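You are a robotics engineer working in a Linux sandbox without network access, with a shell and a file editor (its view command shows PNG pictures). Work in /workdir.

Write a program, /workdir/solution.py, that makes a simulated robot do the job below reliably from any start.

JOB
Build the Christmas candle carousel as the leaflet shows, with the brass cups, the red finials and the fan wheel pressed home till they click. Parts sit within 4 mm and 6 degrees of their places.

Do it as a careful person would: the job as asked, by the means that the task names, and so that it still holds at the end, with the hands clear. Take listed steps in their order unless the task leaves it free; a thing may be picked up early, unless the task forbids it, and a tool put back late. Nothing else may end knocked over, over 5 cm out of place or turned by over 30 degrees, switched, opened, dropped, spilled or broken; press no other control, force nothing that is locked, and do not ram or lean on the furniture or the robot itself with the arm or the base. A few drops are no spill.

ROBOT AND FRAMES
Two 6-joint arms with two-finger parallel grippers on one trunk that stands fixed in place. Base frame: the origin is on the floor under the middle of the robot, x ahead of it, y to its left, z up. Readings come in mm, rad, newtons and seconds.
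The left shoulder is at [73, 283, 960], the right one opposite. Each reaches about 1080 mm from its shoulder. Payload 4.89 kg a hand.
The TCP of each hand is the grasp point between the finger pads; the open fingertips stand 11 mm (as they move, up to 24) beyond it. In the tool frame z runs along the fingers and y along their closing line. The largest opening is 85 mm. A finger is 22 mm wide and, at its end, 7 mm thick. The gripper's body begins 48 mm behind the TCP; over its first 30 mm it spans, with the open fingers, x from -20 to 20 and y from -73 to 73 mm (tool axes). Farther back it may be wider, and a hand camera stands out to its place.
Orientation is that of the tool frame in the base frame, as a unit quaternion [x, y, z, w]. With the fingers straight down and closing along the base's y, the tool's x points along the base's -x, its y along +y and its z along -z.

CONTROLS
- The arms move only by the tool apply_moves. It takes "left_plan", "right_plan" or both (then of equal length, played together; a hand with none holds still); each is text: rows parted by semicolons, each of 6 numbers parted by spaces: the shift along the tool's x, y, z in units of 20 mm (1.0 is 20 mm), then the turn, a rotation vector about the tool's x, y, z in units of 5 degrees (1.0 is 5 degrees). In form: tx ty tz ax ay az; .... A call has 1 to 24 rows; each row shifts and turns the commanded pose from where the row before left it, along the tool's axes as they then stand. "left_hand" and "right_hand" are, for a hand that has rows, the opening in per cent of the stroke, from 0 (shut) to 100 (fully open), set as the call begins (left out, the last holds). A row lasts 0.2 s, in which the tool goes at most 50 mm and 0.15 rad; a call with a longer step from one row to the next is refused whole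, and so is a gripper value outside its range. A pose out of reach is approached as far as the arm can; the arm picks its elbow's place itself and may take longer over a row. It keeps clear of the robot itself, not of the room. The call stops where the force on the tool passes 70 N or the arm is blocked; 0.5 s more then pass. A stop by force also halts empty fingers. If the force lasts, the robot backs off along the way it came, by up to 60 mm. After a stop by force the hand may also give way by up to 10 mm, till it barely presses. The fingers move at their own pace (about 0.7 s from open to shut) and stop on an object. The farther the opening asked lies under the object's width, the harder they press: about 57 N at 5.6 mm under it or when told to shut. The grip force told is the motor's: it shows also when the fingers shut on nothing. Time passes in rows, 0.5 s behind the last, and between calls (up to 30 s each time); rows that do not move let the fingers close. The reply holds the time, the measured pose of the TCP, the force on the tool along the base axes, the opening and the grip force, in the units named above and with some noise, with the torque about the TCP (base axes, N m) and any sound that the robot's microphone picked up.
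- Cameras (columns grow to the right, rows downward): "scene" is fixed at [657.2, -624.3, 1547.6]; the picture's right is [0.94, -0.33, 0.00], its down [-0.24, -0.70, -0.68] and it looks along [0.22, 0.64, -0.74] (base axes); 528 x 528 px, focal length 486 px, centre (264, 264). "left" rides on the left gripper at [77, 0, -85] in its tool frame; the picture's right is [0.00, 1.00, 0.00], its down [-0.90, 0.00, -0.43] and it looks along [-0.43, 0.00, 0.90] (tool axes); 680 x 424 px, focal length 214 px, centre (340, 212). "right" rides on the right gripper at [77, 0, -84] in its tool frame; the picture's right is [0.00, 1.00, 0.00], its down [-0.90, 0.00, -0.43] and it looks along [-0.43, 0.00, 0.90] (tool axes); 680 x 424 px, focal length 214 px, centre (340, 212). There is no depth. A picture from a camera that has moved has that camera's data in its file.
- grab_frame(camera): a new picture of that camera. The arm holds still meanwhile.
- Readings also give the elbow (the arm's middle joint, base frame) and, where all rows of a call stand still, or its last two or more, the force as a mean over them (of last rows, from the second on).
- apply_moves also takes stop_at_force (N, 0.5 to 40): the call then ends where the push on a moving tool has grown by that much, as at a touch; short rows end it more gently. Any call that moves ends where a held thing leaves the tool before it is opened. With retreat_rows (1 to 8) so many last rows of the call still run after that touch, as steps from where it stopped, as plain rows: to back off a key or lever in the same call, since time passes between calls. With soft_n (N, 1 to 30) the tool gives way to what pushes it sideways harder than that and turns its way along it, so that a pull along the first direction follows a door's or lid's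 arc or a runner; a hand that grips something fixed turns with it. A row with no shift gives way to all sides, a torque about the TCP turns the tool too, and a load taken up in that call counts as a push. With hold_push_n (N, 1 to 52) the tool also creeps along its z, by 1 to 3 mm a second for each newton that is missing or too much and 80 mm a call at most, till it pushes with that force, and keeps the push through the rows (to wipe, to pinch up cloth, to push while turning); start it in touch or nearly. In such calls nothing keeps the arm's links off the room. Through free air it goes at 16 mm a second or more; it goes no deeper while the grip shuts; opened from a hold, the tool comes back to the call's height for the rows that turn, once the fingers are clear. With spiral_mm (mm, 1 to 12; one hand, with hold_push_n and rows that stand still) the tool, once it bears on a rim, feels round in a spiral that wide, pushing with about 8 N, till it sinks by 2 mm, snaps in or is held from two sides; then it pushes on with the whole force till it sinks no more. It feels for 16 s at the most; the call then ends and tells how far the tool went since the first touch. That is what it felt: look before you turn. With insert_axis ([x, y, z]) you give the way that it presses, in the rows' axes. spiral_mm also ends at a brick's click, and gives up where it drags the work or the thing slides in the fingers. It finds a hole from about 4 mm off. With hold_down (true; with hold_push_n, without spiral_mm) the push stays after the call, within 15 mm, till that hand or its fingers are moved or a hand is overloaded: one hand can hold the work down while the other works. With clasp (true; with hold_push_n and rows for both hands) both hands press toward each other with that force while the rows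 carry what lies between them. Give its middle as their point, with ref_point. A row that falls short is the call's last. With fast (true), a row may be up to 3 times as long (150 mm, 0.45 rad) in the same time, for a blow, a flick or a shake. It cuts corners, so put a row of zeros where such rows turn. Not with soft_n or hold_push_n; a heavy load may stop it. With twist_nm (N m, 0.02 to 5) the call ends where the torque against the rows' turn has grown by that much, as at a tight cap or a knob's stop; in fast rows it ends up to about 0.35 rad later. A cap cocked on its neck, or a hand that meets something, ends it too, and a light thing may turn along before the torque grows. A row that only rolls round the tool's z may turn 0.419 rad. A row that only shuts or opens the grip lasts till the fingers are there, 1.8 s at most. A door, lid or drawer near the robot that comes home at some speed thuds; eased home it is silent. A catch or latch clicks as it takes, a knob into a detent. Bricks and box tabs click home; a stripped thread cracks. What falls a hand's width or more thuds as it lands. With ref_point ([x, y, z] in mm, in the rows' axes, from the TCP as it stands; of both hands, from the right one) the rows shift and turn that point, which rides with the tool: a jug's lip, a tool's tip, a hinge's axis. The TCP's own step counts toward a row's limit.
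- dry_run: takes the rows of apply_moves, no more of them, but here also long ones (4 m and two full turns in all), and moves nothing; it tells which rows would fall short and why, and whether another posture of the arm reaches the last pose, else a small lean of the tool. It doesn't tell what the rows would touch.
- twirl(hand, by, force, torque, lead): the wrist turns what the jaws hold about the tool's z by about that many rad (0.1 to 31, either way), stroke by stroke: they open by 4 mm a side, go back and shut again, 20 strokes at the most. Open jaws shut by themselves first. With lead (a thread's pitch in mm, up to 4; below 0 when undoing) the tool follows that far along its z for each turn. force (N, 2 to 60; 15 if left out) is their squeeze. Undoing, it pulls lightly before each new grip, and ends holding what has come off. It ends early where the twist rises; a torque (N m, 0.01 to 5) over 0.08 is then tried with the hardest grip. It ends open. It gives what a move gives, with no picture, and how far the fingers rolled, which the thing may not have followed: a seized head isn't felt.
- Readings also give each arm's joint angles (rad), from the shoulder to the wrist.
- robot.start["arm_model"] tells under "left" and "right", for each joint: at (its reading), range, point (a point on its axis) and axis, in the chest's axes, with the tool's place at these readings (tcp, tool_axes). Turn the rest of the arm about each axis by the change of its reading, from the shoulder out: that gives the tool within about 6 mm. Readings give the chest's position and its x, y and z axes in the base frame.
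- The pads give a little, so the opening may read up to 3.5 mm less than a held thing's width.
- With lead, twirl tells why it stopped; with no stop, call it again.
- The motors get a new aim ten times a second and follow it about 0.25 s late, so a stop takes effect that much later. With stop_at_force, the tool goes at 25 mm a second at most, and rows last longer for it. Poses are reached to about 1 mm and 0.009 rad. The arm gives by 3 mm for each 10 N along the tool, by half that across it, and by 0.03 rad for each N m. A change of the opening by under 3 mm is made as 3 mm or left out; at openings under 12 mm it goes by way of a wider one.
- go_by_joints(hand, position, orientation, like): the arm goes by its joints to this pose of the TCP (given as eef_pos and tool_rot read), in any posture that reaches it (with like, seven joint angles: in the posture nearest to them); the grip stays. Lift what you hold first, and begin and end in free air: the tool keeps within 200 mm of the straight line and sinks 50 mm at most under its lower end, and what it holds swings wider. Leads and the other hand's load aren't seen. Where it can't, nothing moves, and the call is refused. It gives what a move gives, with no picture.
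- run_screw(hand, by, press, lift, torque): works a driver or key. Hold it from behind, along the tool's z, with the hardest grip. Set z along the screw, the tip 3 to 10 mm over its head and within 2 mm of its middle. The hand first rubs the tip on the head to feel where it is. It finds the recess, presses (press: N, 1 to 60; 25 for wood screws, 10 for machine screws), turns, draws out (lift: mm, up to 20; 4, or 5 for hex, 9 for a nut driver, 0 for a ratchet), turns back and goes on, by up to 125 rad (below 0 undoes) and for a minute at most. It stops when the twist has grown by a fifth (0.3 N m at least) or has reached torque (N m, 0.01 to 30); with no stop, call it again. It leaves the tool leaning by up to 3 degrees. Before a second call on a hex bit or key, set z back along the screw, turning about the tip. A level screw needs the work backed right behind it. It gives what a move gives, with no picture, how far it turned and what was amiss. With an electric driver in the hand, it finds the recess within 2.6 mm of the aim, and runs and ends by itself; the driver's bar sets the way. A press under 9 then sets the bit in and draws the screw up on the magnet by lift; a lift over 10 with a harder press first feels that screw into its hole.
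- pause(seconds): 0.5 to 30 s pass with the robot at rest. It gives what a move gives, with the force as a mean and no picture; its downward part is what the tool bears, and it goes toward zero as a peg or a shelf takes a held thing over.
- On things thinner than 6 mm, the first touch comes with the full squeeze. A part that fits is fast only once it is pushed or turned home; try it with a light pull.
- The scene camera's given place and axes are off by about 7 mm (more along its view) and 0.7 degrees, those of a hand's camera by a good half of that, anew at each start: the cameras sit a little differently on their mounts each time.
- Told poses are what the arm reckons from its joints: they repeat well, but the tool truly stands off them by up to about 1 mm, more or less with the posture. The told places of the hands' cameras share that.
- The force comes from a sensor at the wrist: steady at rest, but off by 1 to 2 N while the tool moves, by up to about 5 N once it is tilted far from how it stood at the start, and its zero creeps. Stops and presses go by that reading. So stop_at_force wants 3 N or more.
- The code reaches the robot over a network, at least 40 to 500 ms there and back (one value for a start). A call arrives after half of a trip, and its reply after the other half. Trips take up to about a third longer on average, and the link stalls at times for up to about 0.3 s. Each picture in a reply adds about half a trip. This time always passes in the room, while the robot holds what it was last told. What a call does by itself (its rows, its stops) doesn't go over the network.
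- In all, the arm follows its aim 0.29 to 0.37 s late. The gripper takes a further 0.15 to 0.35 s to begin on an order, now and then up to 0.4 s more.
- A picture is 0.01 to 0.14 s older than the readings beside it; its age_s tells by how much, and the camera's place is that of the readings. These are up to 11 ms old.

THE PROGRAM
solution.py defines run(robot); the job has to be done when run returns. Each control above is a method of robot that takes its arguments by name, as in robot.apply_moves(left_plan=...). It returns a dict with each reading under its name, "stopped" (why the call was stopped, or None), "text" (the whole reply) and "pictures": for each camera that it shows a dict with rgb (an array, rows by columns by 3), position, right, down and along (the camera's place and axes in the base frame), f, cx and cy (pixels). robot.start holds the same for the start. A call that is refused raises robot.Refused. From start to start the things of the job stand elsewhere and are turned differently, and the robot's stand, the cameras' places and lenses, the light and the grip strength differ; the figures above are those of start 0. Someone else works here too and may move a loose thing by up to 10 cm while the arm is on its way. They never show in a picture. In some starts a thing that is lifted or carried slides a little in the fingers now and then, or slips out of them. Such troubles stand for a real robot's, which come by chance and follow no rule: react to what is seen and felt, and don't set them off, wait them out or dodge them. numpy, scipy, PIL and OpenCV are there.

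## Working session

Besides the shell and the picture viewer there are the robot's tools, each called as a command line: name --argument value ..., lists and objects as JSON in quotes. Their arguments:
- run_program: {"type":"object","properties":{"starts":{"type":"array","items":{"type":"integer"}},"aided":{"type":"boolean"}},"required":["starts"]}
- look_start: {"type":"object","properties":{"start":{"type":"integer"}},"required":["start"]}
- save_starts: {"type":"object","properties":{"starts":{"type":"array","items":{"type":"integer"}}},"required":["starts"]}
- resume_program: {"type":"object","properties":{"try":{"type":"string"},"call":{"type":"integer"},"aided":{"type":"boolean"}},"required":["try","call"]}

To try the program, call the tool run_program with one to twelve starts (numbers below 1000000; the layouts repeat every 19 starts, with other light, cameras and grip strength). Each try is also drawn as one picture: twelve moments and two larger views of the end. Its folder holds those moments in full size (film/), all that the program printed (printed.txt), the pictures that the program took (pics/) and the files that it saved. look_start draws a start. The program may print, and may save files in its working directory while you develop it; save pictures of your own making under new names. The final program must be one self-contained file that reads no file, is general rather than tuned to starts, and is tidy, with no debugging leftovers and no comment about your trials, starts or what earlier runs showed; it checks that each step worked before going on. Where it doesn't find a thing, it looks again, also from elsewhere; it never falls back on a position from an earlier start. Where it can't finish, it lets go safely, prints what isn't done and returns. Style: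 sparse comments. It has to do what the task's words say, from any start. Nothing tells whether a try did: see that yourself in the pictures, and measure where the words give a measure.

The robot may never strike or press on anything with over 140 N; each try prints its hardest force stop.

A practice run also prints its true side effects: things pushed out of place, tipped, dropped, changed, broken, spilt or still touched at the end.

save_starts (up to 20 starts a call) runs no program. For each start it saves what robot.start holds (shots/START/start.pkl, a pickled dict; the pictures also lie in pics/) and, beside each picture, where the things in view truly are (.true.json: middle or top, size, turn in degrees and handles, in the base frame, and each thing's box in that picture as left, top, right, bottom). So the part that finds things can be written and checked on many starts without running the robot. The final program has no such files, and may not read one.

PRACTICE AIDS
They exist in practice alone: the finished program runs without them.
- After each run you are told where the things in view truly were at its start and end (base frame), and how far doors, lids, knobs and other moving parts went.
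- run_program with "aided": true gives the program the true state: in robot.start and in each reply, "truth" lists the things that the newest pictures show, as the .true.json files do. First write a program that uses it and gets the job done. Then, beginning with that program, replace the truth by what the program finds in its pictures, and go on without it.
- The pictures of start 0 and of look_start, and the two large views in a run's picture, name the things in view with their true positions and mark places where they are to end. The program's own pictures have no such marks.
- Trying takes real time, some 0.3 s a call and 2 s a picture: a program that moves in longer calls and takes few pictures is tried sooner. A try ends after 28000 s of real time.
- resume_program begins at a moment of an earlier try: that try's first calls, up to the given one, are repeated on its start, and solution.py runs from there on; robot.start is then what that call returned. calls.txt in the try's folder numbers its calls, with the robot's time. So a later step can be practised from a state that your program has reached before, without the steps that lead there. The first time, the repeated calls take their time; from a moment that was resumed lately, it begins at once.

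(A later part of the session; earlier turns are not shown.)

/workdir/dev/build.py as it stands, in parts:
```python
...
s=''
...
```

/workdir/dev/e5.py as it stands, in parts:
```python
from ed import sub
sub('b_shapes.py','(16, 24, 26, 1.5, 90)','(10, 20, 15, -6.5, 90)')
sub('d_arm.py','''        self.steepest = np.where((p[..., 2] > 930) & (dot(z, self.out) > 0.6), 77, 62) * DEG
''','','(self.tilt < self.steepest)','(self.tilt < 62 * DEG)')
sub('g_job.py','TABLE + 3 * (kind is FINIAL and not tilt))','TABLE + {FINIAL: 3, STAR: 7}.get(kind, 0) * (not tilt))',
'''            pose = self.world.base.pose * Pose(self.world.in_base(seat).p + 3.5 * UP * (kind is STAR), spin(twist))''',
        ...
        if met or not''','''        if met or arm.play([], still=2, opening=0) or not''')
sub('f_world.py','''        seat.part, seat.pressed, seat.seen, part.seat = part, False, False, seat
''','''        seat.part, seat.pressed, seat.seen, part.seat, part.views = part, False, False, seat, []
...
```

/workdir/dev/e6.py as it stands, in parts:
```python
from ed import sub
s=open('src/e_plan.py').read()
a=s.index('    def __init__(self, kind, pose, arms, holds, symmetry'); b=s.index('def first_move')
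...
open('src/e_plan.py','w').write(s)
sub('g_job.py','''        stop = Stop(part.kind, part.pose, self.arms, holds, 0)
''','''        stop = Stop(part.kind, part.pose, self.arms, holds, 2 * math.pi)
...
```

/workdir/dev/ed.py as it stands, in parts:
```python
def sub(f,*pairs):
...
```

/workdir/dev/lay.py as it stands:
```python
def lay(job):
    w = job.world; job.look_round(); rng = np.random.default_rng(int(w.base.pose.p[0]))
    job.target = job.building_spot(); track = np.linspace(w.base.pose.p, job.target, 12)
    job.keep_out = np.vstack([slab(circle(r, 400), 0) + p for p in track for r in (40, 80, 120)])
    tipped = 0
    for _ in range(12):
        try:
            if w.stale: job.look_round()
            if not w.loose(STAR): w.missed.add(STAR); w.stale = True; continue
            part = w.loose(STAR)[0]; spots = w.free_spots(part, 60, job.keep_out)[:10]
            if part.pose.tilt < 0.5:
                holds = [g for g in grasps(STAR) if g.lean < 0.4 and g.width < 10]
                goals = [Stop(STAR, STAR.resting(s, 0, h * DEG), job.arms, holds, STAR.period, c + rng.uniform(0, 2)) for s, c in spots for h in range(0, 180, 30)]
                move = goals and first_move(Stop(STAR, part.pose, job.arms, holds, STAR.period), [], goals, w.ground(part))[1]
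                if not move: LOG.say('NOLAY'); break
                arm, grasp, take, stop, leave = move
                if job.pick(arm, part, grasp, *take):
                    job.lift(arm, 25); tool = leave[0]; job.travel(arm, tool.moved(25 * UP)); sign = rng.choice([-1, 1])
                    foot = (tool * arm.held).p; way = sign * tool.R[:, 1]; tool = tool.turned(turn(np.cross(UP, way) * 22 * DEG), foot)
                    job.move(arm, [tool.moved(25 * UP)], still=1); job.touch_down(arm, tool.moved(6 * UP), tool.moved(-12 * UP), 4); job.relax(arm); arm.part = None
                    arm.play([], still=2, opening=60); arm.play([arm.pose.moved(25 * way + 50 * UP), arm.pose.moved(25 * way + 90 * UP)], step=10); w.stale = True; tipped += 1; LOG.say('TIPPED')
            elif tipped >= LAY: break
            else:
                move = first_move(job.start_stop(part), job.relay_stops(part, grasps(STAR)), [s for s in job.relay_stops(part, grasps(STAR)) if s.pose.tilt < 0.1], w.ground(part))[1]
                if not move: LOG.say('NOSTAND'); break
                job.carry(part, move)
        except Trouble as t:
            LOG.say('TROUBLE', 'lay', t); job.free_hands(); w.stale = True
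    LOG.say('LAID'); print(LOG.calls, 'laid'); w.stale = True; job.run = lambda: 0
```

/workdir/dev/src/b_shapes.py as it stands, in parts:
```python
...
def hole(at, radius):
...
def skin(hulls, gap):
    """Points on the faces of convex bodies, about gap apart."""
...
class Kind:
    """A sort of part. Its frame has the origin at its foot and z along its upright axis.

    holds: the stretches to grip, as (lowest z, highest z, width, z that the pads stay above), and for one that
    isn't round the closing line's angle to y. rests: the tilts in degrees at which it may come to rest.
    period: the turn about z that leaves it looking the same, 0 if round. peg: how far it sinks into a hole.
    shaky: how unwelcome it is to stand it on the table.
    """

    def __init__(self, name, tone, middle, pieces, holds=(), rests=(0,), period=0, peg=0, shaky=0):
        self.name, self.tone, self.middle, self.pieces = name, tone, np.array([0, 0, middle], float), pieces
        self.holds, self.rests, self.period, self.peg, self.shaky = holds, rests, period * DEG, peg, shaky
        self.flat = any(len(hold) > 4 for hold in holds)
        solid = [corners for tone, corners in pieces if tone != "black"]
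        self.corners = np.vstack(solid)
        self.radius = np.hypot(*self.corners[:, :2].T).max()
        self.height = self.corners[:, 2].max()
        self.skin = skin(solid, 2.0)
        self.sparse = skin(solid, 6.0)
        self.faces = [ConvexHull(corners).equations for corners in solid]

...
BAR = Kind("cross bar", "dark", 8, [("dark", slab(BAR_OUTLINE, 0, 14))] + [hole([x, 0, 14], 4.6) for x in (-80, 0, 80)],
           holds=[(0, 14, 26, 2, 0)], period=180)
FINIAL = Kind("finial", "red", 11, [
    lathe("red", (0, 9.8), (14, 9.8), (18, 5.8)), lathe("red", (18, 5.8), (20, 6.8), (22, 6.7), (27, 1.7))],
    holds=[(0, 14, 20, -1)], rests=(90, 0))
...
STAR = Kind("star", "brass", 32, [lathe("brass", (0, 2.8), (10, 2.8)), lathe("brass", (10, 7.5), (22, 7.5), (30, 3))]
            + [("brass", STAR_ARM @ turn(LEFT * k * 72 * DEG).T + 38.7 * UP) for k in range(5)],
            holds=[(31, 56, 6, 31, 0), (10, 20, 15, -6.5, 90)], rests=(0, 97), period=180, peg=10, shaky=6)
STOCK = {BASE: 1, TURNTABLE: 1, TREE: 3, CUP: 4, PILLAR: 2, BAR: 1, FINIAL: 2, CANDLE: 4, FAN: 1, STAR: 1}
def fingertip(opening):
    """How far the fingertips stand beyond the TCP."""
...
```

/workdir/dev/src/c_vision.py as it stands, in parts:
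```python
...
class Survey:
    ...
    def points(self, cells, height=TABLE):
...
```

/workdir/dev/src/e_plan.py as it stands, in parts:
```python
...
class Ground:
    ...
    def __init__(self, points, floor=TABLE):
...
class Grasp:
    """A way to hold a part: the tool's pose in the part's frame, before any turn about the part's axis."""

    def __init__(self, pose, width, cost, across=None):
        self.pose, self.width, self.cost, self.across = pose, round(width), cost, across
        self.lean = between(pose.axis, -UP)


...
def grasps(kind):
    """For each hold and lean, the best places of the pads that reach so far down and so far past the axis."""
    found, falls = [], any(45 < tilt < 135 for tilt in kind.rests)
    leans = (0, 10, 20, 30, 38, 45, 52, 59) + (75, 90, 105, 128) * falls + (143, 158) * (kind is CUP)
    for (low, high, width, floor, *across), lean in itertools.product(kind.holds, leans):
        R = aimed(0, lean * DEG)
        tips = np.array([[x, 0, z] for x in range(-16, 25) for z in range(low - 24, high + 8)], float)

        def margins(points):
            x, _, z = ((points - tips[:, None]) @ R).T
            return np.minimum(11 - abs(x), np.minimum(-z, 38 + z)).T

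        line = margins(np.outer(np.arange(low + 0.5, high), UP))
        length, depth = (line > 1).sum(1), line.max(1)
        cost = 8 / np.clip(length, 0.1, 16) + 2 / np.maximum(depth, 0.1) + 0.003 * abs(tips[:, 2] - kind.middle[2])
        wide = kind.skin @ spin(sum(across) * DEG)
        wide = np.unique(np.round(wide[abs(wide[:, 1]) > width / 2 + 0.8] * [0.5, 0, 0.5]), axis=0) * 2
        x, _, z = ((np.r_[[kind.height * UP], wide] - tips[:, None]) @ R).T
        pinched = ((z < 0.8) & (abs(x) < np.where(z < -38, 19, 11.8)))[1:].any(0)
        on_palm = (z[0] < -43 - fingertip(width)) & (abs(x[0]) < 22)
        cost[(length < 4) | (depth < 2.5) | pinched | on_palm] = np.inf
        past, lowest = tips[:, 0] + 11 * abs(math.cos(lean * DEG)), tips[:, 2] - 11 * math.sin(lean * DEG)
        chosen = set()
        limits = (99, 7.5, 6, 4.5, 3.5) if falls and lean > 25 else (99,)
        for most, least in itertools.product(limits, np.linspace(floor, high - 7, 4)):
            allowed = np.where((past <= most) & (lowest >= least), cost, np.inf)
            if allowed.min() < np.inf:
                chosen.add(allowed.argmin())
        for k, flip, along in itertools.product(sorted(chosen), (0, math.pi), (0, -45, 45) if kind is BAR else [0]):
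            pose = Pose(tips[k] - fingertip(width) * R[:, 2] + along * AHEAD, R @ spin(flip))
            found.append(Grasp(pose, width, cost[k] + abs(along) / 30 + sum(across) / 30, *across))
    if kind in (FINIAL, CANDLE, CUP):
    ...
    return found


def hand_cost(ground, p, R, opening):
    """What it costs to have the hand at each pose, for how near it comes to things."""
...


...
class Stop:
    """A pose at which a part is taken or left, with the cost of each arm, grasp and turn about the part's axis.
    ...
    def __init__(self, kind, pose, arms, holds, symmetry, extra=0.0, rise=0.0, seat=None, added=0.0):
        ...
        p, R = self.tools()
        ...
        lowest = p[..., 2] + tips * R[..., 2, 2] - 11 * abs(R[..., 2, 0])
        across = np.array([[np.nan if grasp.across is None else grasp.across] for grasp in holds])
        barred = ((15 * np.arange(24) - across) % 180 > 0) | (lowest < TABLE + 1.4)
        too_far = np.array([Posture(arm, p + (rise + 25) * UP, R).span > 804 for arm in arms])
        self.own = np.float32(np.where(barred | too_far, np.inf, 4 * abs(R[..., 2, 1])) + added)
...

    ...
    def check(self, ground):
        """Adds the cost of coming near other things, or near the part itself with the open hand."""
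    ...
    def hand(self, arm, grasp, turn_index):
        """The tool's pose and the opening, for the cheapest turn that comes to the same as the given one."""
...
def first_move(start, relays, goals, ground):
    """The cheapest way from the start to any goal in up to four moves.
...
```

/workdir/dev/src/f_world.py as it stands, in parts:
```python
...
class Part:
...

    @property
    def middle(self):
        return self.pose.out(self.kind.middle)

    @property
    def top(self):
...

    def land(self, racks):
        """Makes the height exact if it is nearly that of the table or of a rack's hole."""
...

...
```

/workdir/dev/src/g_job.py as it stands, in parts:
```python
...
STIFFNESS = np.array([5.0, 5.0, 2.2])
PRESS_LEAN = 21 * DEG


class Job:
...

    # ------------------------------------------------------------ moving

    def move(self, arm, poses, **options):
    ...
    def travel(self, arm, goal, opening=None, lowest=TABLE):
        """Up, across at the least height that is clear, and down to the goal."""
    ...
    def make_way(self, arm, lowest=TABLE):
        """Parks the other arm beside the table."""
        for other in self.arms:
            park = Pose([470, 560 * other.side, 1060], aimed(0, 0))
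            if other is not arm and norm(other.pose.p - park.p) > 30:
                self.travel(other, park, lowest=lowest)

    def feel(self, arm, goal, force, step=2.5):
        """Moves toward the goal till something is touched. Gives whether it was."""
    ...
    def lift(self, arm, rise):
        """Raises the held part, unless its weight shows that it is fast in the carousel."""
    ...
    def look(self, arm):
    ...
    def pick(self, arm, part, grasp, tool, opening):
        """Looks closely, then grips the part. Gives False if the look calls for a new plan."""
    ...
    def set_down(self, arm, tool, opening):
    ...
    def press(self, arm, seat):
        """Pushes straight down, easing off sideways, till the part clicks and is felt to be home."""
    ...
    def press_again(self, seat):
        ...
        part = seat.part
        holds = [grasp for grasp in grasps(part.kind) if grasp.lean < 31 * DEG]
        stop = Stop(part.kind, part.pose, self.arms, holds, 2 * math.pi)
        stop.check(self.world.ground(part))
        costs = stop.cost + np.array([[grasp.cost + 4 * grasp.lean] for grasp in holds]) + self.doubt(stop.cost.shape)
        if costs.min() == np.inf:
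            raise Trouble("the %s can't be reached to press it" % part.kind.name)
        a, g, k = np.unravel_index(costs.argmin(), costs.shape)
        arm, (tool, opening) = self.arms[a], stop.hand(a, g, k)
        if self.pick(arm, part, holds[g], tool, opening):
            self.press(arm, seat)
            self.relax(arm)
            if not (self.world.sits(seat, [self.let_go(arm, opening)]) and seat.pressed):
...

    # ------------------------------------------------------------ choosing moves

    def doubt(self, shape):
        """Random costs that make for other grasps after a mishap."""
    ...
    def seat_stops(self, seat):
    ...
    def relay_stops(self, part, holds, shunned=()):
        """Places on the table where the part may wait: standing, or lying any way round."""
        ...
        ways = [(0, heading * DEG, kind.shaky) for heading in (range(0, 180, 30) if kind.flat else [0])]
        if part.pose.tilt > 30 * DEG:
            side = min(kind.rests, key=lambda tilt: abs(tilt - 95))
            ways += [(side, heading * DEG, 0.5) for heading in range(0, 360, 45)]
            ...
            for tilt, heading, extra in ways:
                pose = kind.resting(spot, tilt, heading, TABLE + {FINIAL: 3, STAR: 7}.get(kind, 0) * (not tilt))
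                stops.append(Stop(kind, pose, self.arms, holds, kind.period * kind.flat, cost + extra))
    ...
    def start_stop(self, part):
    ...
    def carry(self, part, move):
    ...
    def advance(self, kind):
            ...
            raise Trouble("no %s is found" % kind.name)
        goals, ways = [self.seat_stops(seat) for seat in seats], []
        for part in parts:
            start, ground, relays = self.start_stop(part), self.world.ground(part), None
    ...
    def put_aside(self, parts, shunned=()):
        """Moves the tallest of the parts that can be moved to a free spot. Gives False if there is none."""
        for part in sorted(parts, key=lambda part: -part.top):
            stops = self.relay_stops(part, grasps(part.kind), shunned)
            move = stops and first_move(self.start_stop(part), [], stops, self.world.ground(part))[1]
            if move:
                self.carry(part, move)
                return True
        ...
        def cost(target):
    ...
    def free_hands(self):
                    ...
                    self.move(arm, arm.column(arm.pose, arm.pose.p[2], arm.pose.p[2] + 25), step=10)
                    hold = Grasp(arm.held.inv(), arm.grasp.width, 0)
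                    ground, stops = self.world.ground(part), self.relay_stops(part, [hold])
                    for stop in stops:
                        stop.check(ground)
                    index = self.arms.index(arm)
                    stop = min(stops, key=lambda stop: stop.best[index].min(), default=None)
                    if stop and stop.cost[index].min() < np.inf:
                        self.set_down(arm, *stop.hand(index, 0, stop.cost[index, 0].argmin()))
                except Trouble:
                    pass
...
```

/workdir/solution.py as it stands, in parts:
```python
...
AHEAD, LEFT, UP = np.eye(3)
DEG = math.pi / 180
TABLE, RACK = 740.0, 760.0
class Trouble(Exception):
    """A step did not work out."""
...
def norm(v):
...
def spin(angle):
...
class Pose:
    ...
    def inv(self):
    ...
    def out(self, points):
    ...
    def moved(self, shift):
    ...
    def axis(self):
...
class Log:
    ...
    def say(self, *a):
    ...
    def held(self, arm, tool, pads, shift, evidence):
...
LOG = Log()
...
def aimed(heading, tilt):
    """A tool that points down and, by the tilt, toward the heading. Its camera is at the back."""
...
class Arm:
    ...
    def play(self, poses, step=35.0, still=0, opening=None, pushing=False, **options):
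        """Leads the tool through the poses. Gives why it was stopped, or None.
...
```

```bash
cd /workdir/dev; cat src/c_vision.py
```

```text
# ---------------------------------------------------------------- pictures

# Straight edges of the open gripper in the tool frame; the background lies left of each.
GRIPPER_EDGES = np.array([
    [9.91, -48.04, 9.05, 9.9, -42.94, 9.04], [7.46, -42.64, 11.17, -4.06, -42.56, 11.17],
    [-10.93, -42.61, 5.23, -10.93, -42.6, -23.09], [16.54, -31.38, -46.44, 16.55, -25.14, -53.75],
    [16.91, -33.25, -62.47, 16.91, -39.59, -55.02], [11.81, -71.34, -60.19, 11.81, -73.56, -42.7],
    [-11.99, -61.97, -40.69, -11.99, -60.66, -50.69], [6.86, -66.62, -32.82, 6.85, -62.51, -31.33],
    [9.72, -14.56, -47.92, 9.72, -9.07, -47.93], [9.73, -6.8, -48.23, 9.73, -1.6, -49.63],
    [6.83, -55.93, -21.21, 6.83, -55.85, -4.4]]).reshape(-1, 2, 3)
GLINTS = {"brass": (0, 4), "dark": (0, 4, 10, 18)}
MOUNT = Pose([77, 0, -84], turn(-25.5 * DEG * LEFT) @ spin(90 * DEG))


def sample(image, uv):
    uv = np.float32(uv).reshape(len(uv), -1, 2)
    return cv2.remap(image, uv[..., 0], uv[..., 1], cv2.INTER_LINEAR, borderMode=cv2.BORDER_REPLICATE)


def ramp(x, low, high):
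    return np.clip((x - low) / (high - low), 0, 1)


def peak(rows, where):
    """The fractional index of each row's greatest value, which is looked for in where."""
    k, i = np.arange(len(rows)), where[:, 1:-1].argmax(1) + 1
    a, b, c = rows[k, i - 1], rows[k, i], rows[k, i + 1]
    return i + np.clip((a - c) / np.minimum(2 * (a - 2 * b + c), -1e-9), -1, 1), b


class Camera:
    """A hand's camera. Its true seat on the hand is worked out from how it sees the open fingers."""

    def __init__(self, picture):
        self.f, self.centre = picture["f"], np.array([picture["cx"], picture["cy"]]) - 0.5
        self.size = np.array(picture["rgb"].shape[1::-1])
        self.seat, self.table_colour = MOUNT, None

    def pixels(self, points):
        return points[..., :2] / np.maximum(points[..., 2:], 8) * self.f + self.centre

    def calibrate(self, images):
        grey = np.median([cv2.cvtColor(image, cv2.COLOR_RGB2GRAY) for image in images], 0).astype(np.float32)
        along = np.repeat(GRIPPER_EDGES[:, 1] - GRIPPER_EDGES[:, 0], 9, 0)
        points = np.linspace(GRIPPER_EDGES[:, 0], GRIPPER_EDGES[:, 1], 9, axis=1).reshape(-1, 3)
        points, along = np.r_[points, points * [1, -1, 1]], np.r_[along, along * [-1, 1, -1]]

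        def seat(x):
            return MOUNT * Pose(x[:3], turn(x[3:6] * DEG))

        def seen(x):
            uv = self.pixels(seat(x).into(points))
            t = self.pixels(seat(x).into(points + 0.01 * along)) - uv
            t /= np.linalg.norm(t, axis=1)[:, None]
            return uv, t[:, ::-1] * [1, -1], t

        def contrast(x):
            uv, n, _ = seen(x)
            return (sample(soft, uv + 3 * n) - sample(soft, uv - 3 * n)).sum()

        soft = cv2.GaussianBlur(np.log(grey + 20), (0, 0), 2)
        grid = np.arange(-10.5, 11, 1.5)
        x = max((np.r_[p, 0, 0, 0, 0] for p in itertools.product(grid, grid, 2 * grid)), key=contrast)
        for reach in (6, 4, 2, 2):
            uv, n, t = seen(x)
            steps = np.arange(-reach - 2, reach + 2.01, 0.25)
            rows = sum(sample(grey, (uv + k * t)[:, None] + n[:, None] * steps[:, None]) for k in (-1, 0, 1))
            slope = ndimage.gaussian_filter1d(rows / 3, 3, axis=1, order=1)[:, 8:-8]
            index, strength = peak(slope, slope)
            edges = uv + n * (index / 4 - reach)[:, None]
            good = (strength > 1.5) & (uv > 3).all(1) & (uv < self.size - 4).all(1)
            x = least_squares(lambda x: np.r_[(((seen(x)[0] - edges) * n).sum(1) + x[6]) * good, 0.5 * x[3:6]], x,
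                              loss="cauchy", f_scale=1.5 if reach > 4 else 0.4).x
        self.seat = seat(x)


class View:
    """A picture, the pose it was taken from, and how much each pixel looks like each material."""

    def __init__(self, rgb, camera, tool, opening):
        self.camera, self.tool, self.pose = camera, tool, tool * camera.seat
        self.rgb = rgb
        self.blind = self.shadow([tool.out(hull) for hull in sum(gripper(opening), [])[:7]])
        self.blind[[0, -1]] = self.blind[:, [0, -1]] = 1
        self.racks = np.zeros_like(self.blind)
        logs = np.log(cv2.GaussianBlur(np.float32(rgb), (0, 0), 0.6) + 4)
        colour = np.dstack([logs[..., 0] - logs[..., 1], logs[..., 2] - logs[..., 1], logs[..., 1]])
        a, b, light = cv2.split(colour - self.table_colour(colour))
        yellow, warm = -b - 1.3 * a, ramp(a, 0.09, 0.16) * ramp(-b, 0.0, 0.08)
        red = ramp(a, 0.53, 0.75) * ramp(-yellow, 0.1, 0.4) * ramp(a + light, -1.6, -1.1)
        brass = ramp(yellow, 0.08, 0.35) * ramp(a, -0.02, 0.1)
        brown = ramp(a + b - 0.15 * light, 0.08, 0.18)
        tones = {
            "red": red, "brass": brass, "green": ramp(-a, 0.08, 0.28) * ramp(light, -2.6, -2.0),
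            "wood": warm * (1 - brown) * (1 - brass), "dark": warm * brown * (1 - red) * (1 - brass),
            "white": ramp(a + b, 0.04, 0.09) * ramp(-a, -0.18, -0.13) * ramp(light, -0.6, -0.3),
            "table": ramp(-np.hypot(a, b), -0.09, -0.04) * ramp(light, -1.3, -0.9),
            "black": 1.2 * (0.3 - light)}
        self.packed = {tone: np.uint8(np.clip(60 * image + 0.5, 0, 255)) for tone, image in tones.items()}

    def tone(self, name, uv=None):
        return (self.packed[name] if uv is None else sample(self.packed[name], uv)) / np.float32(60)

    def table_colour(self, colour):
        spots = np.array(list(itertools.product(range(700, 1060, 15), range(-600, 700, 15), [TABLE])))
        spots = spots[self.sees(spots)]
        known = self.camera.table_colour
        if len(spots) < 30:
            return known
        seen = sample(colour, self.project(spots))[:, 0]
        middle = np.median(seen, 0) if known is None else known
        for _ in range(3):
            alike = seen[np.hypot(*(seen - middle)[:, :2].T) < 0.05]
            if len(alike) >= 15:
                middle = np.percentile(alike, [50, 50, 60], axis=0).diagonal()
        self.camera.table_colour = np.float32(middle)
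        return self.camera.table_colour

    def project(self, points):
        return self.camera.pixels(self.pose.into(points))

    def shadow(self, hulls):
        mask = np.zeros(self.rgb.shape[:2], np.uint8)
        for hull in hulls:
            if self.pose.into(hull)[:, 2].max() > 8:
                cv2.fillConvexPoly(mask, cv2.convexHull(np.int32(self.project(hull) * 16)), 1, shift=4)
        return mask

    def mind(self, racks):
        """Wood has no outline in front of a rack."""
        self.racks = cv2.dilate(self.shadow(racks), disc(2))

    def with_blind(self, blind):
        view = copy.copy(self)
        view.blind = blind.copy()
        view.blind[[0, -1]] = view.blind[:, [0, -1]] = 1
        return view

    def sees(self, points):
        return (sample(self.blind, self.project(points))[:, 0] == 0) & (self.pose.into(points)[:, 2] > 30)

    def share(self, tone, points):
        """How much the points that are in sight look like a material."""
        points = points[self.sees(points)]
        return float(self.tone(tone, self.project(points)).mean()) if len(points) else math.nan

    def layer(self, image, origin, cell, shape, height):
        """The picture laid on a level grid; grid rows run along x."""
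        lens = np.array([[self.camera.f, 0, self.camera.centre[0]], [0, self.camera.f, self.camera.centre[1]], [0, 0, 1]])
        H = self.pose.R.T @ np.c_[cell * LEFT, cell * AHEAD, [*origin, height] - self.pose.p]
        laid = cv2.warpPerspective(image, lens @ H, shape[::-1], flags=cv2.INTER_LINEAR | cv2.WARP_INVERSE_MAP)
        laid[H[2, 0] * np.arange(shape[1]) + H[2, 1] * np.arange(shape[0])[:, None] + H[2, 2] < 30] = 0
        return laid

    def outlines(self, pieces, pose):
        """For each material of a shape: points on its visible outline, and the outline's normals in the picture."""
        eye = pose.into(self.pose.p)[2]
        painted, codes, found = np.zeros_like(self.blind), {}, {}
        for tone, corners in sorted(pieces, key=lambda piece: -abs(piece[1][:, 2].mean() - eye)):
            hull = pose.out(corners)
            inside = self.pose.into(hull)
            if inside[:, 2].min() < 20:
                continue
            uv = self.camera.pixels(inside)
            ring = cv2.convexHull(np.float32(uv), returnPoints=False)[:, 0]
            after = np.roll(ring, -1)
            cv2.fillConvexPoly(painted, np.int32(uv[ring] * 16), codes.setdefault(tone, len(codes) + 1), shift=4)
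            if not tone:
                continue
            sides = uv[after] - uv[ring]
            lengths = np.hypot(*sides.T) + 1e-9
            ends = np.cumsum(lengths)
            at = np.linspace(0, ends[-1], int(min(max(ends[-1] / 2.5, 10), 150)), endpoint=False)
            k = np.searchsorted(ends, at)
            short = ((ends[k] - at) / lengths[k])[:, None]
            found.setdefault(tone, []).append(
                np.c_[hull[ring[k]] * short + hull[after[k]] * (1 - short), sides[k, ::-1] * [1, -1] / lengths[k, None]])
        for tone, rows in found.items():
            points, normals = np.hsplit(np.vstack(rows), [3])
            across = self.project(points)[:, None] + normals[:, None] * np.array([[-1], [2], [-3], [3.5]])
            inner, outer = sample(painted, np.round(across[:, :2])).T == codes[tone]
            keep = inner & ~outer & ~sample(self.blind, across).any(1)
            if tone == "wood":
                keep &= ~sample(self.racks, across).any(1)
            if keep.any():
                yield tone, points[keep], normals[keep]

    def edges(self, tone, points, normals, reach):
        """How far along each normal, in pixels, the material really ends, and how clearly."""
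        uv = self.project(points)
        scale = self.camera.f / max(self.pose.into(points)[:, 2].mean(), 60)
        pixels = min(max(reach * scale, 2.5), 25)
        steps = np.arange(-int(2 * pixels) - 3, int(2 * pixels) + 4) / 2
        line = uv[:, None] + normals[:, None] * steps[:, None]
        rows = self.tone(tone, line)
        fall = np.minimum(rows[:, :-6] - rows[:, 6:], 1.5)
        if tone in ("brass", "dark"):
            # Glints look like other materials, so where the table begins counts for more.
            table = self.tone("table", line)
            near = np.max([self.tone(tone, line - depth * scale * normals[:, None]) for depth in GLINTS[tone]], 0)
            fall = np.maximum(0.6 * fall, (table[:, 6:] - table[:, :-6]) * near[:, :-6])
        index, clarity = peak(fall, fall * (1 - 0.5 * (steps[3:-3] / pixels) ** 2))
        offsets = steps[3] + index / 2
        if reach < 3:
            steps = offsets[:, None] + np.arange(-6, 5) / 2
            rows = np.float32(sample(self.rgb, uv[:, None] + normals[:, None] * steps[..., None]))
            change = ((rows[:, 2:] - rows[:, :-2]) * (rows[:, -1:] - rows[:, :1])).sum(2)
            offsets += (peak(change, change)[0] - 5) / 2
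        return offsets, ramp(clarity, 0.15, 0.45)


def fit(pieces, pose, views, slack, reaches=(5, 3, 2, 2), axes=np.eye(3), pivot=None, focus=None):
    """Moves a shape till its outline lies on the edges in the views. Gives the pose and a score of 0 to 1.

    slack: how far it is likely to be off along the axes (mm) and about them (degrees).
    """
    prior, stiffness = pose, 1 / (np.maximum(slack, 1e-3) * np.repeat([1, DEG], 3)) ** 2
    pivot = np.mean([corners.mean(0) for _, corners in pieces], 0) if pivot is None else pivot
    score = 0.0
    for reach in reaches:
        centre, rows = pose.out(pivot), []
        for number, view in enumerate(views):
            for tone, points, normals in view.outlines(pieces, pose):
                offsets, clarity = view.edges(tone, points, normals, reach)
                inside = view.pose.into(points)
                scale = view.camera.f / inside[:, 2:]
                pull = np.c_[normals, -(normals * inside[:, :2] / inside[:, 2:]).sum(1)] * scale @ view.pose.R.T
                near = 1.0 if focus is None else 0.01 + np.exp(-((points - focus) ** 2).sum(1) / 2 / 9 ** 2)
                rows.append(np.c_[pull @ axes, np.cross(points - centre, pull) @ axes, offsets, clarity,
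                                  clarity * near, scale, np.full(len(points), number)])
        if not rows:
            return pose, 0.0
        rows = np.vstack(rows)
        J, (offsets, clarity, weights, scale, numbers) = rows[:, :6], rows[:, 6:].T
        numbers = numbers.astype(int)
        weights = weights * np.minimum(1, 60 / (np.bincount(numbers, weights) + 1e-6))[numbers]
        gone = np.r_[(centre - prior.out(pivot)) @ axes, rotvec(pose.R @ prior.R.T) @ axes]
        step = np.zeros(6)
        for spread in np.array([1, 0.5, 0.25, 0.25])[:, None] * reach * scale + 0.3:
            w = weights / (1 + ((offsets - J @ step) / spread) ** 2)
            step = np.linalg.solve(J.T * w @ J + np.diag(stiffness), J.T @ (w * offsets) - stiffness * gone)
        pose = pose.turned(turn(axes @ step[3:]), centre).moved(axes @ step[:3])
        hits = clarity * np.exp(-((offsets - J @ step) / (0.7 + 0.5 * scale)) ** 2 / 2)
        shares = np.sort(np.bincount(numbers, hits) / (np.bincount(numbers) + 6))
        score = float(shares[len(shares) // 3:].mean())
    return pose, score


SLIDES = np.array(list(itertools.product(np.arange(-7, 7.1, 0.5), np.arange(-7, 7.1, 0.5), np.arange(-6, 6.1, 2))))


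def slide(kind, held, pads, view):
    """How a held part has most likely slid between the pads, as a pose in the tool frame, and how much speaks for it.

    Colours fail in the hand's shadow, so any edge counts.
    """
    rows = [np.c_[view.tool.into(points), normals] for _, points, normals in view.outlines(kind.pieces, view.tool * held)]
    if sum(map(len, rows)) < 30:
        return Pose(0 * UP), 0.0
    points, normals = np.hsplit(np.vstack(rows), [3])
    slides, free = SLIDES, max(high - low for low, high, *_ in kind.holds)
    if free > 70:
        near = SLIDES[(abs(SLIDES[:, 0]) < 3.1) & (SLIDES[:, 1] == 0)]
        slides = np.vstack([SLIDES] + [near - way * np.r_[held.axis[::2], 0] for way in np.arange(7.5, 24, 0.5)])
    x, z, angle = slides.T
    arm = points - pads
    moved = points + np.c_[x, 0 * x, z][:, None] + np.cross(LEFT, arm) * (angle * DEG)[:, None, None]
    uv = view.project(view.tool.out(moved))
    soft = cv2.GaussianBlur(np.float32(view.rgb), (0, 0), 0.6)
    slopes = [cv2.Scharr(soft, -1, *order) for order in ((1, 0), (0, 1))]
    xx, xy, yy = (sample((slopes[i] * slopes[j]).sum(2), uv) for i, j in ((0, 0), (0, 1), (1, 1)))
    u, v = normals.T
    contrast = np.sqrt(abs(xx * u * u + 2 * xy * u * v + yy * v * v))
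    contrast /= np.percentile(contrast, 90, axis=0) + 80
    weights = 0.25 + v * v
    crisp = 0.75 * np.tanh(contrast) @ weights / weights.sum() - 0.1 * np.tanh((x * x + z * z) / 80) - 0.002 * angle ** 2
    crisp -= 0.003 * np.minimum((x * view.tool.R[2, 2] - z * view.tool.R[2, 0]) ** 2, 12)
    firm = (np.hypot(x, z) < 1.1) & (angle == 0)
    x, z, angle = slides[crisp.argmax()]
    return Pose(0 * UP).turned(turn(angle * DEG * LEFT), pads).moved([x, 0, z]), crisp.max() - crisp[firm].max()


def best_turn(kind, pose, views):
    """The pose turned about its own axis till holes, blades and the like are where they are seen."""
    marks = [(tone, corners.mean(0)) for tone, corners in kind.pieces if apart(corners.mean(0), (0, 0)) > 20]
    angles = np.arange(0, kind.period, 1.5 * DEG)
    turns, likeness = pose.R @ np.array([spin(a) for a in angles]), np.zeros(len(angles))
    for tone, mark in marks:
        points = turns @ mark + pose.p
        for view in views:
            shown = view.sees(points)
            if shown.any():
                seen = np.minimum(view.tone(tone, view.project(points))[:, 0], 2.5)
                likeness += shown * (seen - np.median(seen[shown]))
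    return Pose(pose.p, turns[ndimage.gaussian_filter1d(likeness, 1, mode="wrap").argmax()])


def best_views(views, point, count):
    shown = [view for view in views if view.sees(point + 12 * np.r_[np.eye(3), -np.eye(3)]).sum() > 3]
    return sorted(shown, key=lambda view: norm(view.pose.p - point))[:count]


class Survey:
    """What several views agree on: where each material is, and from that where the parts are."""
    ORIGIN, CELL, SHAPE = np.array([500.0, -800.0]), 3.0, (240, 560)

    def __init__(self, views):
        self.views, self.layers = views, {}
        self.bare = cv2.morphologyEx(np.uint8(self.layer("table", TABLE) > 0.55), cv2.MORPH_OPEN, np.ones((3, 3)))
        labels = ndimage.label(cv2.morphologyEx(self.bare, cv2.MORPH_CLOSE, np.ones((9, 9))))[0]
        self.bare &= labels == np.bincount(labels[self.bare > 0]).argmax()
        self.table = cv2.fillConvexPoly(np.zeros_like(self.bare), cv2.convexHull(cv2.findNonZero(self.bare)), 1)
        self.area = cv2.dilate(self.table, disc(4))
        self.racks = list(self.find_racks())
        for view in views:
            view.mind(self.racks)

    def layer(self, tone, height):
        height = 5 * round(height / 5)
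        if (tone, height) not in self.layers:
            total = np.zeros(self.SHAPE + (3,), np.float32)
            for view in self.views:
                image = np.dstack([view.tone(tone), view.tone("table"), np.ones(view.blind.shape, np.float32)])
                laid = view.layer(image * (1 - view.blind[..., None]), self.ORIGIN, self.CELL, self.SHAPE, height)
                x, y = (np.indices(self.SHAPE) * self.CELL).T.T + (self.ORIGIN - view.pose.p[:2])[:, None, None]
                total += laid * (1 / (1 + (x * x + y * y) / 350 ** 2) ** 2)[..., None]
            against = 0 if tone == "table" else total[..., 1]
            self.layers[tone, height] = np.maximum(total[..., 0] - against, 0) / (total[..., 2] + 0.03)
        return self.layers[tone, height]

    def points(self, cells, height=TABLE):
        return np.c_[self.ORIGIN + self.CELL * np.reshape(cells, (-1, 2)), np.full(np.size(cells) // 2, height)]

    def cells(self, points):
        cells = np.int32(np.round((np.asarray(points)[:, :2] - self.ORIGIN) / self.CELL))
        return tuple(np.clip(cells, 0, np.array(self.SHAPE) - 1).T)

    def leaflet(self, explained):
        """Points over whatever large thing covers the table but is no part and no rack."""
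        known = np.zeros_like(self.bare)
        known[self.cells(explained)] = 1
        covered = self.table & ~self.bare & ~cv2.dilate(known, disc(6))
        depth = cv2.distanceTransform(cv2.morphologyEx(covered, cv2.MORPH_OPEN, disc(14)), cv2.DIST_L2, 3)
        return self.points(np.argwhere(depth > 0)) + np.outer(20 + 4 * self.CELL * depth[depth > 0], UP)

    def find_racks(self):
        wood = self.layer("wood", RACK) * self.area
        labels, count = ndimage.label(cv2.morphologyEx(np.uint8(ndimage.binary_fill_holes(wood > 0.6)), cv2.MORPH_OPEN, disc(7)))
        for label in range(1, count + 1):
            middle, sides, angle = cv2.minAreaRect(np.float32(np.argwhere(labels == label)))
            corners = self.points(cv2.boxPoints((middle, (sides[0] + 1, sides[1] + 1), angle)))[:, :2]
            if np.mean(wood[labels == label]) > 0.85:
                yield slab(corners, TABLE, RACK)

    def guesses(self, kind):
        """For each spot that looks like a cross-section of the kind, the likeliest stances."""
        tries = []
        for pose, odds in kind.stances((0, 0)):
            height = pose.out(kind.middle)[2] + {CANDLE: 15, PILLAR: 40}.get(kind, 0) * (pose.tilt < 0.1)
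            section = pose.out(kind.skin)
            section = section[(abs(section[:, 2] - height) < 6) & (kind is not FAN or np.hypot(*section[:, :2].T) < 17)]
            cells = np.int32(np.round(section[:, ::-1][:, 1:] / self.CELL))
            size = abs(cells).max() + 4
            shape = cv2.fillConvexPoly(np.zeros((2 * size + 1,) * 2, np.float32), cv2.convexHull(cells + size), 1)
            rim = cv2.dilate(shape, disc(3)) - cv2.dilate(shape, disc(1))
            match = cv2.filter2D(self.layer(kind.tone, height), -1, shape / shape.sum() - rim / rim.sum())
            tries.append((pose, odds, (match + odds) * self.area))
        size, spots = int(max(kind.radius * (kind is not FAN), 15) / self.CELL), []
        fallen = [entry for entry in tries if entry[0].tilt > 30 * DEG]
        for group, least, count in ((tries, 0.2, STOCK[kind] + (2 if kind.radius > 50 else 7)), (fallen, 0.08, 2)):
            best = np.max([match for _, _, match in group] + [0 * self.area], 0)
            cells = np.argwhere((best == ndimage.maximum_filter(best, 2 * size + 1)) & (best > least))
            cells = [cell for cell in cells if all(norm(cell - spot) > size for spot in spots)]
            for cell in sorted(cells, key=lambda cell: -best[tuple(cell)])[:count]:
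                spots.append(cell)
                yield self.stances_near(cell, size, group, 0.6 * least)

    def stances_near(self, cell, size, tries, least):
        low, stances = np.maximum(cell - size, 0), []
        for pose, odds, match in tries:
            window = match[low[0]:cell[0] + size + 1, low[1]:cell[1] + size + 1]
            at = low + np.unravel_index(window.argmax(), window.shape)
            stances.append((window.max(), pose.moved(self.points(at, 0)[0]), odds))
        stances.sort(key=lambda entry: -entry[0])
        tilts = [round(pose.tilt, 2) for _, pose, _ in stances]
        return [entry[1:] for k, entry in enumerate(stances) if entry[0] > least and tilts[:k].count(tilts[k]) < 8]

    def find(self, kind):
        """Gives (score, pose) for everything that may be a part of this kind."""
        for stances in self.guesses(kind):
            views = best_views(self.views, stances[0][0].out(kind.middle), 7)
            score, pose = likeliest(kind, stances, views)
            core = pose.out(0.6 * kind.sparse + 0.4 * kind.middle)
            if self.area[self.cells(core)].mean() > 0.9:
                yield score, pose


def resting_slack(pose, shift, twist):
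    lean = 0.3 if math.sin(pose.tilt) < 0.05 else 1.5
    return shift, shift, 1, lean, lean, twist


def likeliest(kind, stances, views):
    """The stance that fits the views best, as (score, pose)."""
    def turned(pose):
        return best_turn(kind, pose, views) if kind.period and not kind.flat else pose

    def fitted(stances, views, reaches):
        fits = [(*fit(kind.pieces, turned(pose), views, resting_slack(pose, 8, 15), reaches), odds)
                for pose, odds in stances]
        return sorted(fits, key=lambda entry: -entry[1] - entry[2])

    rough = fitted(stances, views[:5], (9, 5))
    pose, score, odds = fitted([(pose, odds) for pose, _, odds in rough[:4]], views, (6, 4, 2, 2))[0]
    leaning, better = fit(kind.pieces, pose, views, (8, 8, 8, 12, 12, 12), (6, 4, 3, 2, 2))
    return (better - 0.12, leaning) if better - 0.12 > score + max(odds, 0) else (score + odds, pose)


def disc(radius):
    return cv2.getStructuringElement(cv2.MORPH_ELLIPSE, (2 * radius + 1,) * 2)
```

```bash
cd /workdir/dev; cp -r src src_bak_ctx9; python3 - <<'E'
from ed import sub
sub('b_shapes.py' if False else 'b_shapes.py',
'''    holds: the stretches to grip, as (lowest z, highest z, width, z that the pads stay above), and for one that
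    isn't round the closing line's angle to y. rests: the tilts in degrees at which it may come to rest.
    period: the turn about z that leaves it looking the same, 0 if round. peg: how far it sinks into a hole.
    shaky: how unwelcome it is to stand it on the table.
''','''    holds: the stretches to grip, as (lowest z, highest z, width, z that the pads stay above).
    flat: the fingers have to close along y. rests: the tilts in degrees at which it may come to rest.
    period: the turn about z that leaves it looking the same, 0 if round. peg: how far it sinks into a hole.
    shaky: how unwelcome it is to stand it on the table.
''',
'holds=(), rests=(0,), period=0, peg=0, shaky=0):','holds=(), flat=False, rests=(0,), period=0, peg=0, shaky=0):',
'''        self.holds, self.rests, self.period, self.peg, self.shaky = holds, rests, period * DEG, peg, shaky
        self.flat = any(len(hold) > 4 for hold in holds)
''','''        self.holds, self.flat, self.rests, self.period, self.peg, self.shaky = holds, flat, rests, period * DEG, peg, shaky
''',
'holds=[(0, 14, 26, 2, 0)], period=180','holds=[(0, 14, 26, 2)], flat=True, period=180',
'holds=[(31, 56, 6, 31, 0), (10, 20, 15, -6.5, 90)], rests','holds=[(31, 56, 6, 31)], flat=True, rests')
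sub('e_plan.py',
'''    def __init__(self, pose, width, cost, across=None):
        self.pose, self.width, self.cost, self.across = pose, round(width), cost, across
''','''    def __init__(self, pose, width, cost=0.0):
        self.pose, self.width, self.cost = pose, round(width), cost
''',
'found, falls = [], any(45 < tilt < 135 for tilt in kind.rests)','found, falls = [], not kind.flat and any(45 < tilt < 135 for tilt in kind.rests)',
'for (low, high, width, floor, *across), lean in','for (low, high, width, floor), lean in',
'''        wide = kind.skin @ spin(sum(across) * DEG)
        wide = np.unique(np.round(wide[abs(wide[:, 1]) > width / 2 + 0.8] * [0.5, 0, 0.5]), axis=0) * 2
''','''        wide = np.unique(np.round(kind.skin[abs(kind.skin[:, 1]) > width / 2 + 0.8] * [0.5, 0, 0.5]), axis=0) * 2
''',
'cost[k] + abs(along) / 30 + sum(across) / 30, *across))','cost[k] + abs(along) / 30))',
'''        across = np.array([[np.nan if grasp.across is None else grasp.across] for grasp in holds])
        barred = ((15 * np.arange(24) - across) % 180 > 0) | (lowest < TABLE + 1.4)
''','''        barred = (kind.flat & (np.arange(24) % 12 > 0)) | (lowest < TABLE + 1.4)
''',
'''def hand_cost(''','''def collar_grasps():
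    """Grips on a fallen star, square to its faces and clear of its points."""
    ways = itertools.product((90, 105), (3, 4, 5), (0, math.pi))
    poses = [(Pose([0, past, 10], aimed(90 * DEG, lean * DEG) @ spin(flip)), past) for lean, past, flip in ways]
    return [Grasp(pose.moved(-fingertip(15) * pose.axis), 15, 2 / past) for pose, past in poses]


def hand_cost(''')
sub('c_vision.py','for low, high, *_ in kind.holds','for low, high, _, _ in kind.holds')
sub('f_world.py','''    def land(self, racks):''','''    @property
    def fallen(self):
        return self.pose.tilt > 30 * DEG

    def land(self, racks):''')
sub('g_job.py',
'''        if part.pose.tilt > 30 * DEG:
            side''','''        if part.fallen:
            side''',
'TABLE + {FINIAL: 3, STAR: 7}.get(kind, 0) * (not tilt))','TABLE + 3 * (kind is FINIAL and not tilt))',
'''        holds = [grasp for grasp in grasps(part.kind) if grasp.lean < 31 * DEG]
        stop = Stop(part.kind, part.pose, self.arms, holds, 2 * math.pi)
        stop.check(self.world.ground(part))
        costs = stop.cost + np.array([[grasp.cost + 4 * grasp.lean] for grasp in holds]) + self.doubt(stop.cost.shape)
        if costs.min() == np.inf:
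            raise Trouble("the %s can't be reached to press it" % part.kind.name)
        a, g, k = np.unravel_index(costs.argmin(), costs.shape)
        arm, (tool, opening) = self.arms[a], stop.hand(a, g, k)
        if self.pick(arm, part, holds[g], tool, opening):
            self.press(arm, seat)
''','''        arm, grasp, tool, opening = self.best_grip(part, [grasp for grasp in grasps(part.kind) if grasp.lean < 31 * DEG])
        if self.pick(arm, part, grasp, tool, opening):
            self.press(arm, seat)
''',
'''    # ------------------------------------------------------------ choosing moves
''','''    def stand_star(self, part):
        """One hand lifts the fallen star by its collar; the other takes it by its faces and stands it up."""
        giver, grasp, *hand = self.best_grip(part, collar_grasps())
        if not self.pick(giver, part, grasp, *hand):
            return
        self.lift(giver, 25)
        inward = aimed(-giver.side * 90 * DEG, grasp.lean - 45 * DEG)
        offers = [Pose(MEETING, inward @ spin(flip)) for flip in (0, math.pi)]
        self.travel(giver, max(offers, key=lambda tool: (tool * giver.held).axis[2]))
        self.look(giver)
        taker, star = self.other(giver), giver.pose * giver.held
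        grips = [Pose((33 + fingertip(6)) * UP, aimed(heading, 0)) for heading in (0, math.pi)]
        grip = min(grips, key=lambda grip: (star * grip).R[0, 0])
        clear = (star * grip).moved(60 * star.axis)
        self.travel(taker, clear, 26)
        if self.feel(taker, star * grip, 6, step=5) or taker.play([], still=2, opening=0) or not 2.5 < taker.width < 8:
            taker.play([], still=2, opening=26)
            taker.play([clear], step=10)
            raise Trouble("the star was not handed over")
        giver.part, taker.heard = None, ""
        taker.part, taker.grasp, taker.held, taker.gripped = part, Grasp(grip, 6), grip.inv(), taker.width
        giver.play([], still=2, opening=45)
        self.move(giver, [giver.pose.moved(-70 * giver.pose.axis)], step=12)
        part.pose = Pose(star.p)
        LOG.say("handed", taker.width)  #DEV
        self.put_down(taker)

    def put_down(self, arm):
        """Sets the held part on the best free spot that the hand can reach as it holds it."""
        part, index = arm.part, self.arms.index(arm)
        ground, stops = self.world.ground(part), self.relay_stops(part, [Grasp(arm.held.inv(), arm.grasp.width)])
        for stop in stops:
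            stop.check(ground)
        stop = min(stops, key=lambda stop: stop.best[index].min(), default=None)
        if not stop or stop.cost[index].min() == np.inf:
            raise Trouble("there is no place for the " + part.kind.name)
        self.make_way(arm)
        self.set_down(arm, *stop.hand(index, 0, stop.cost[index, 0].argmin()))

    # ------------------------------------------------------------ choosing moves

    def best_grip(self, part, holds):
        """The cheapest way to take a part, as (arm, grasp, tool, opening)."""
        stop = Stop(part.kind, part.pose, self.arms, holds, 2 * math.pi)
        stop.check(self.world.ground(part))
        costs = stop.cost + np.array([[grasp.cost + 4 * grasp.lean] for grasp in holds]) + self.doubt(stop.cost.shape)
        if costs.min() == np.inf:
            raise Trouble("the %s can't be reached" % part.kind.name)
        a, g, k = np.unravel_index(costs.argmin(), costs.shape)
        return (self.arms[a], holds[g], *stop.hand(a, g, k))
''',
'''        goals, ways = [self.seat_stops(seat) for seat in seats], []
''','''        if kind is STAR and parts[0].fallen:
            return self.stand_star(parts[0])
        goals, ways = [self.seat_stops(seat) for seat in seats], []
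''',
'''        for part in sorted(parts, key=lambda part: -part.top):
''','''        for part in sorted(parts, key=lambda part: -part.top):
            if part.kind is STAR and part.fallen:
                self.stand_star(part)
                return True
''',
'''                    hold = Grasp(arm.held.inv(), arm.grasp.width, 0)
                    ground, stops = self.world.ground(part), self.relay_stops(part, [hold])
                    for stop in stops:
                        stop.check(ground)
                    index = self.arms.index(arm)
                    stop = min(stops, key=lambda stop: stop.best[index].min(), default=None)
                    if stop and stop.cost[index].min() < np.inf:
                        self.set_down(arm, *stop.hand(index, 0, stop.cost[index, 0].argmin()))
''','''                    self.put_down(arm)
''',
'''        for other in self.arms:
            park = Pose([470, 560 * other.side, 1060], aimed(0, 0))
            if other is not arm and norm(other.pose.p - park.p) > 30:
                self.travel(other, park, lowest=lowest)
''','''        other = self.other(arm)
        park = Pose([470, 560 * other.side, 1060], aimed(0, 0))
        if norm(other.pose.p - park.p) > 30:
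            self.travel(other, park, lowest=lowest)
''',
'''    # ------------------------------------------------------------ moving
''','''    def other(self, arm):
        return self.arms[1 - self.arms.index(arm)]

    # ------------------------------------------------------------ moving
''',
'PRESS_LEAN = 21 * DEG\n','PRESS_LEAN = 21 * DEG\nMEETING = np.array([600.0, 0, 1060])\n')
sub('lay.py','''                move = first_move(job.start_stop(part), job.relay_stops(part, grasps(STAR)), [s for s in job.relay_stops(part, grasps(STAR)) if s.pose.tilt < 0.1], w.ground(part))[1]
                if not move: LOG.say('NOSTAND'); break
                job.carry(part, move)
''','''                LOG.say('STAND'); job.stand_star(part)
''','elif tipped >= LAY: break\n            else','else','''            if part.pose.tilt < 0.5:
''','''            if part.pose.tilt < 0.5:
                if tipped >= LAY: break
''')
E
python3 build.py 'LAY=3'; cd /workdir; python3 - <<'E'
import solution as S, numpy as np
for g in S.collar_grasps()[::3]: print(round(g.lean/S.DEG), np.round(g.pose.out(S.fingertip(15)*S.UP),1), np.round(g.pose.R[:,1],2), np.round(g.pose.axis,2))
E
```

```text
1940 lines
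90 [ 0.  3. 10.] [-1.  0.  0.] [ 0.  1. -0.]
90 [ 0.  4. 10.] [ 1. -0.  0.] [ 0.  1. -0.]
105 [ 0.  3. 10.] [-1.  0.  0.] [0.  1.  0.3]
105 [ 0.  4. 10.] [ 1. -0.  0.] [0.  1.  0.3]
```

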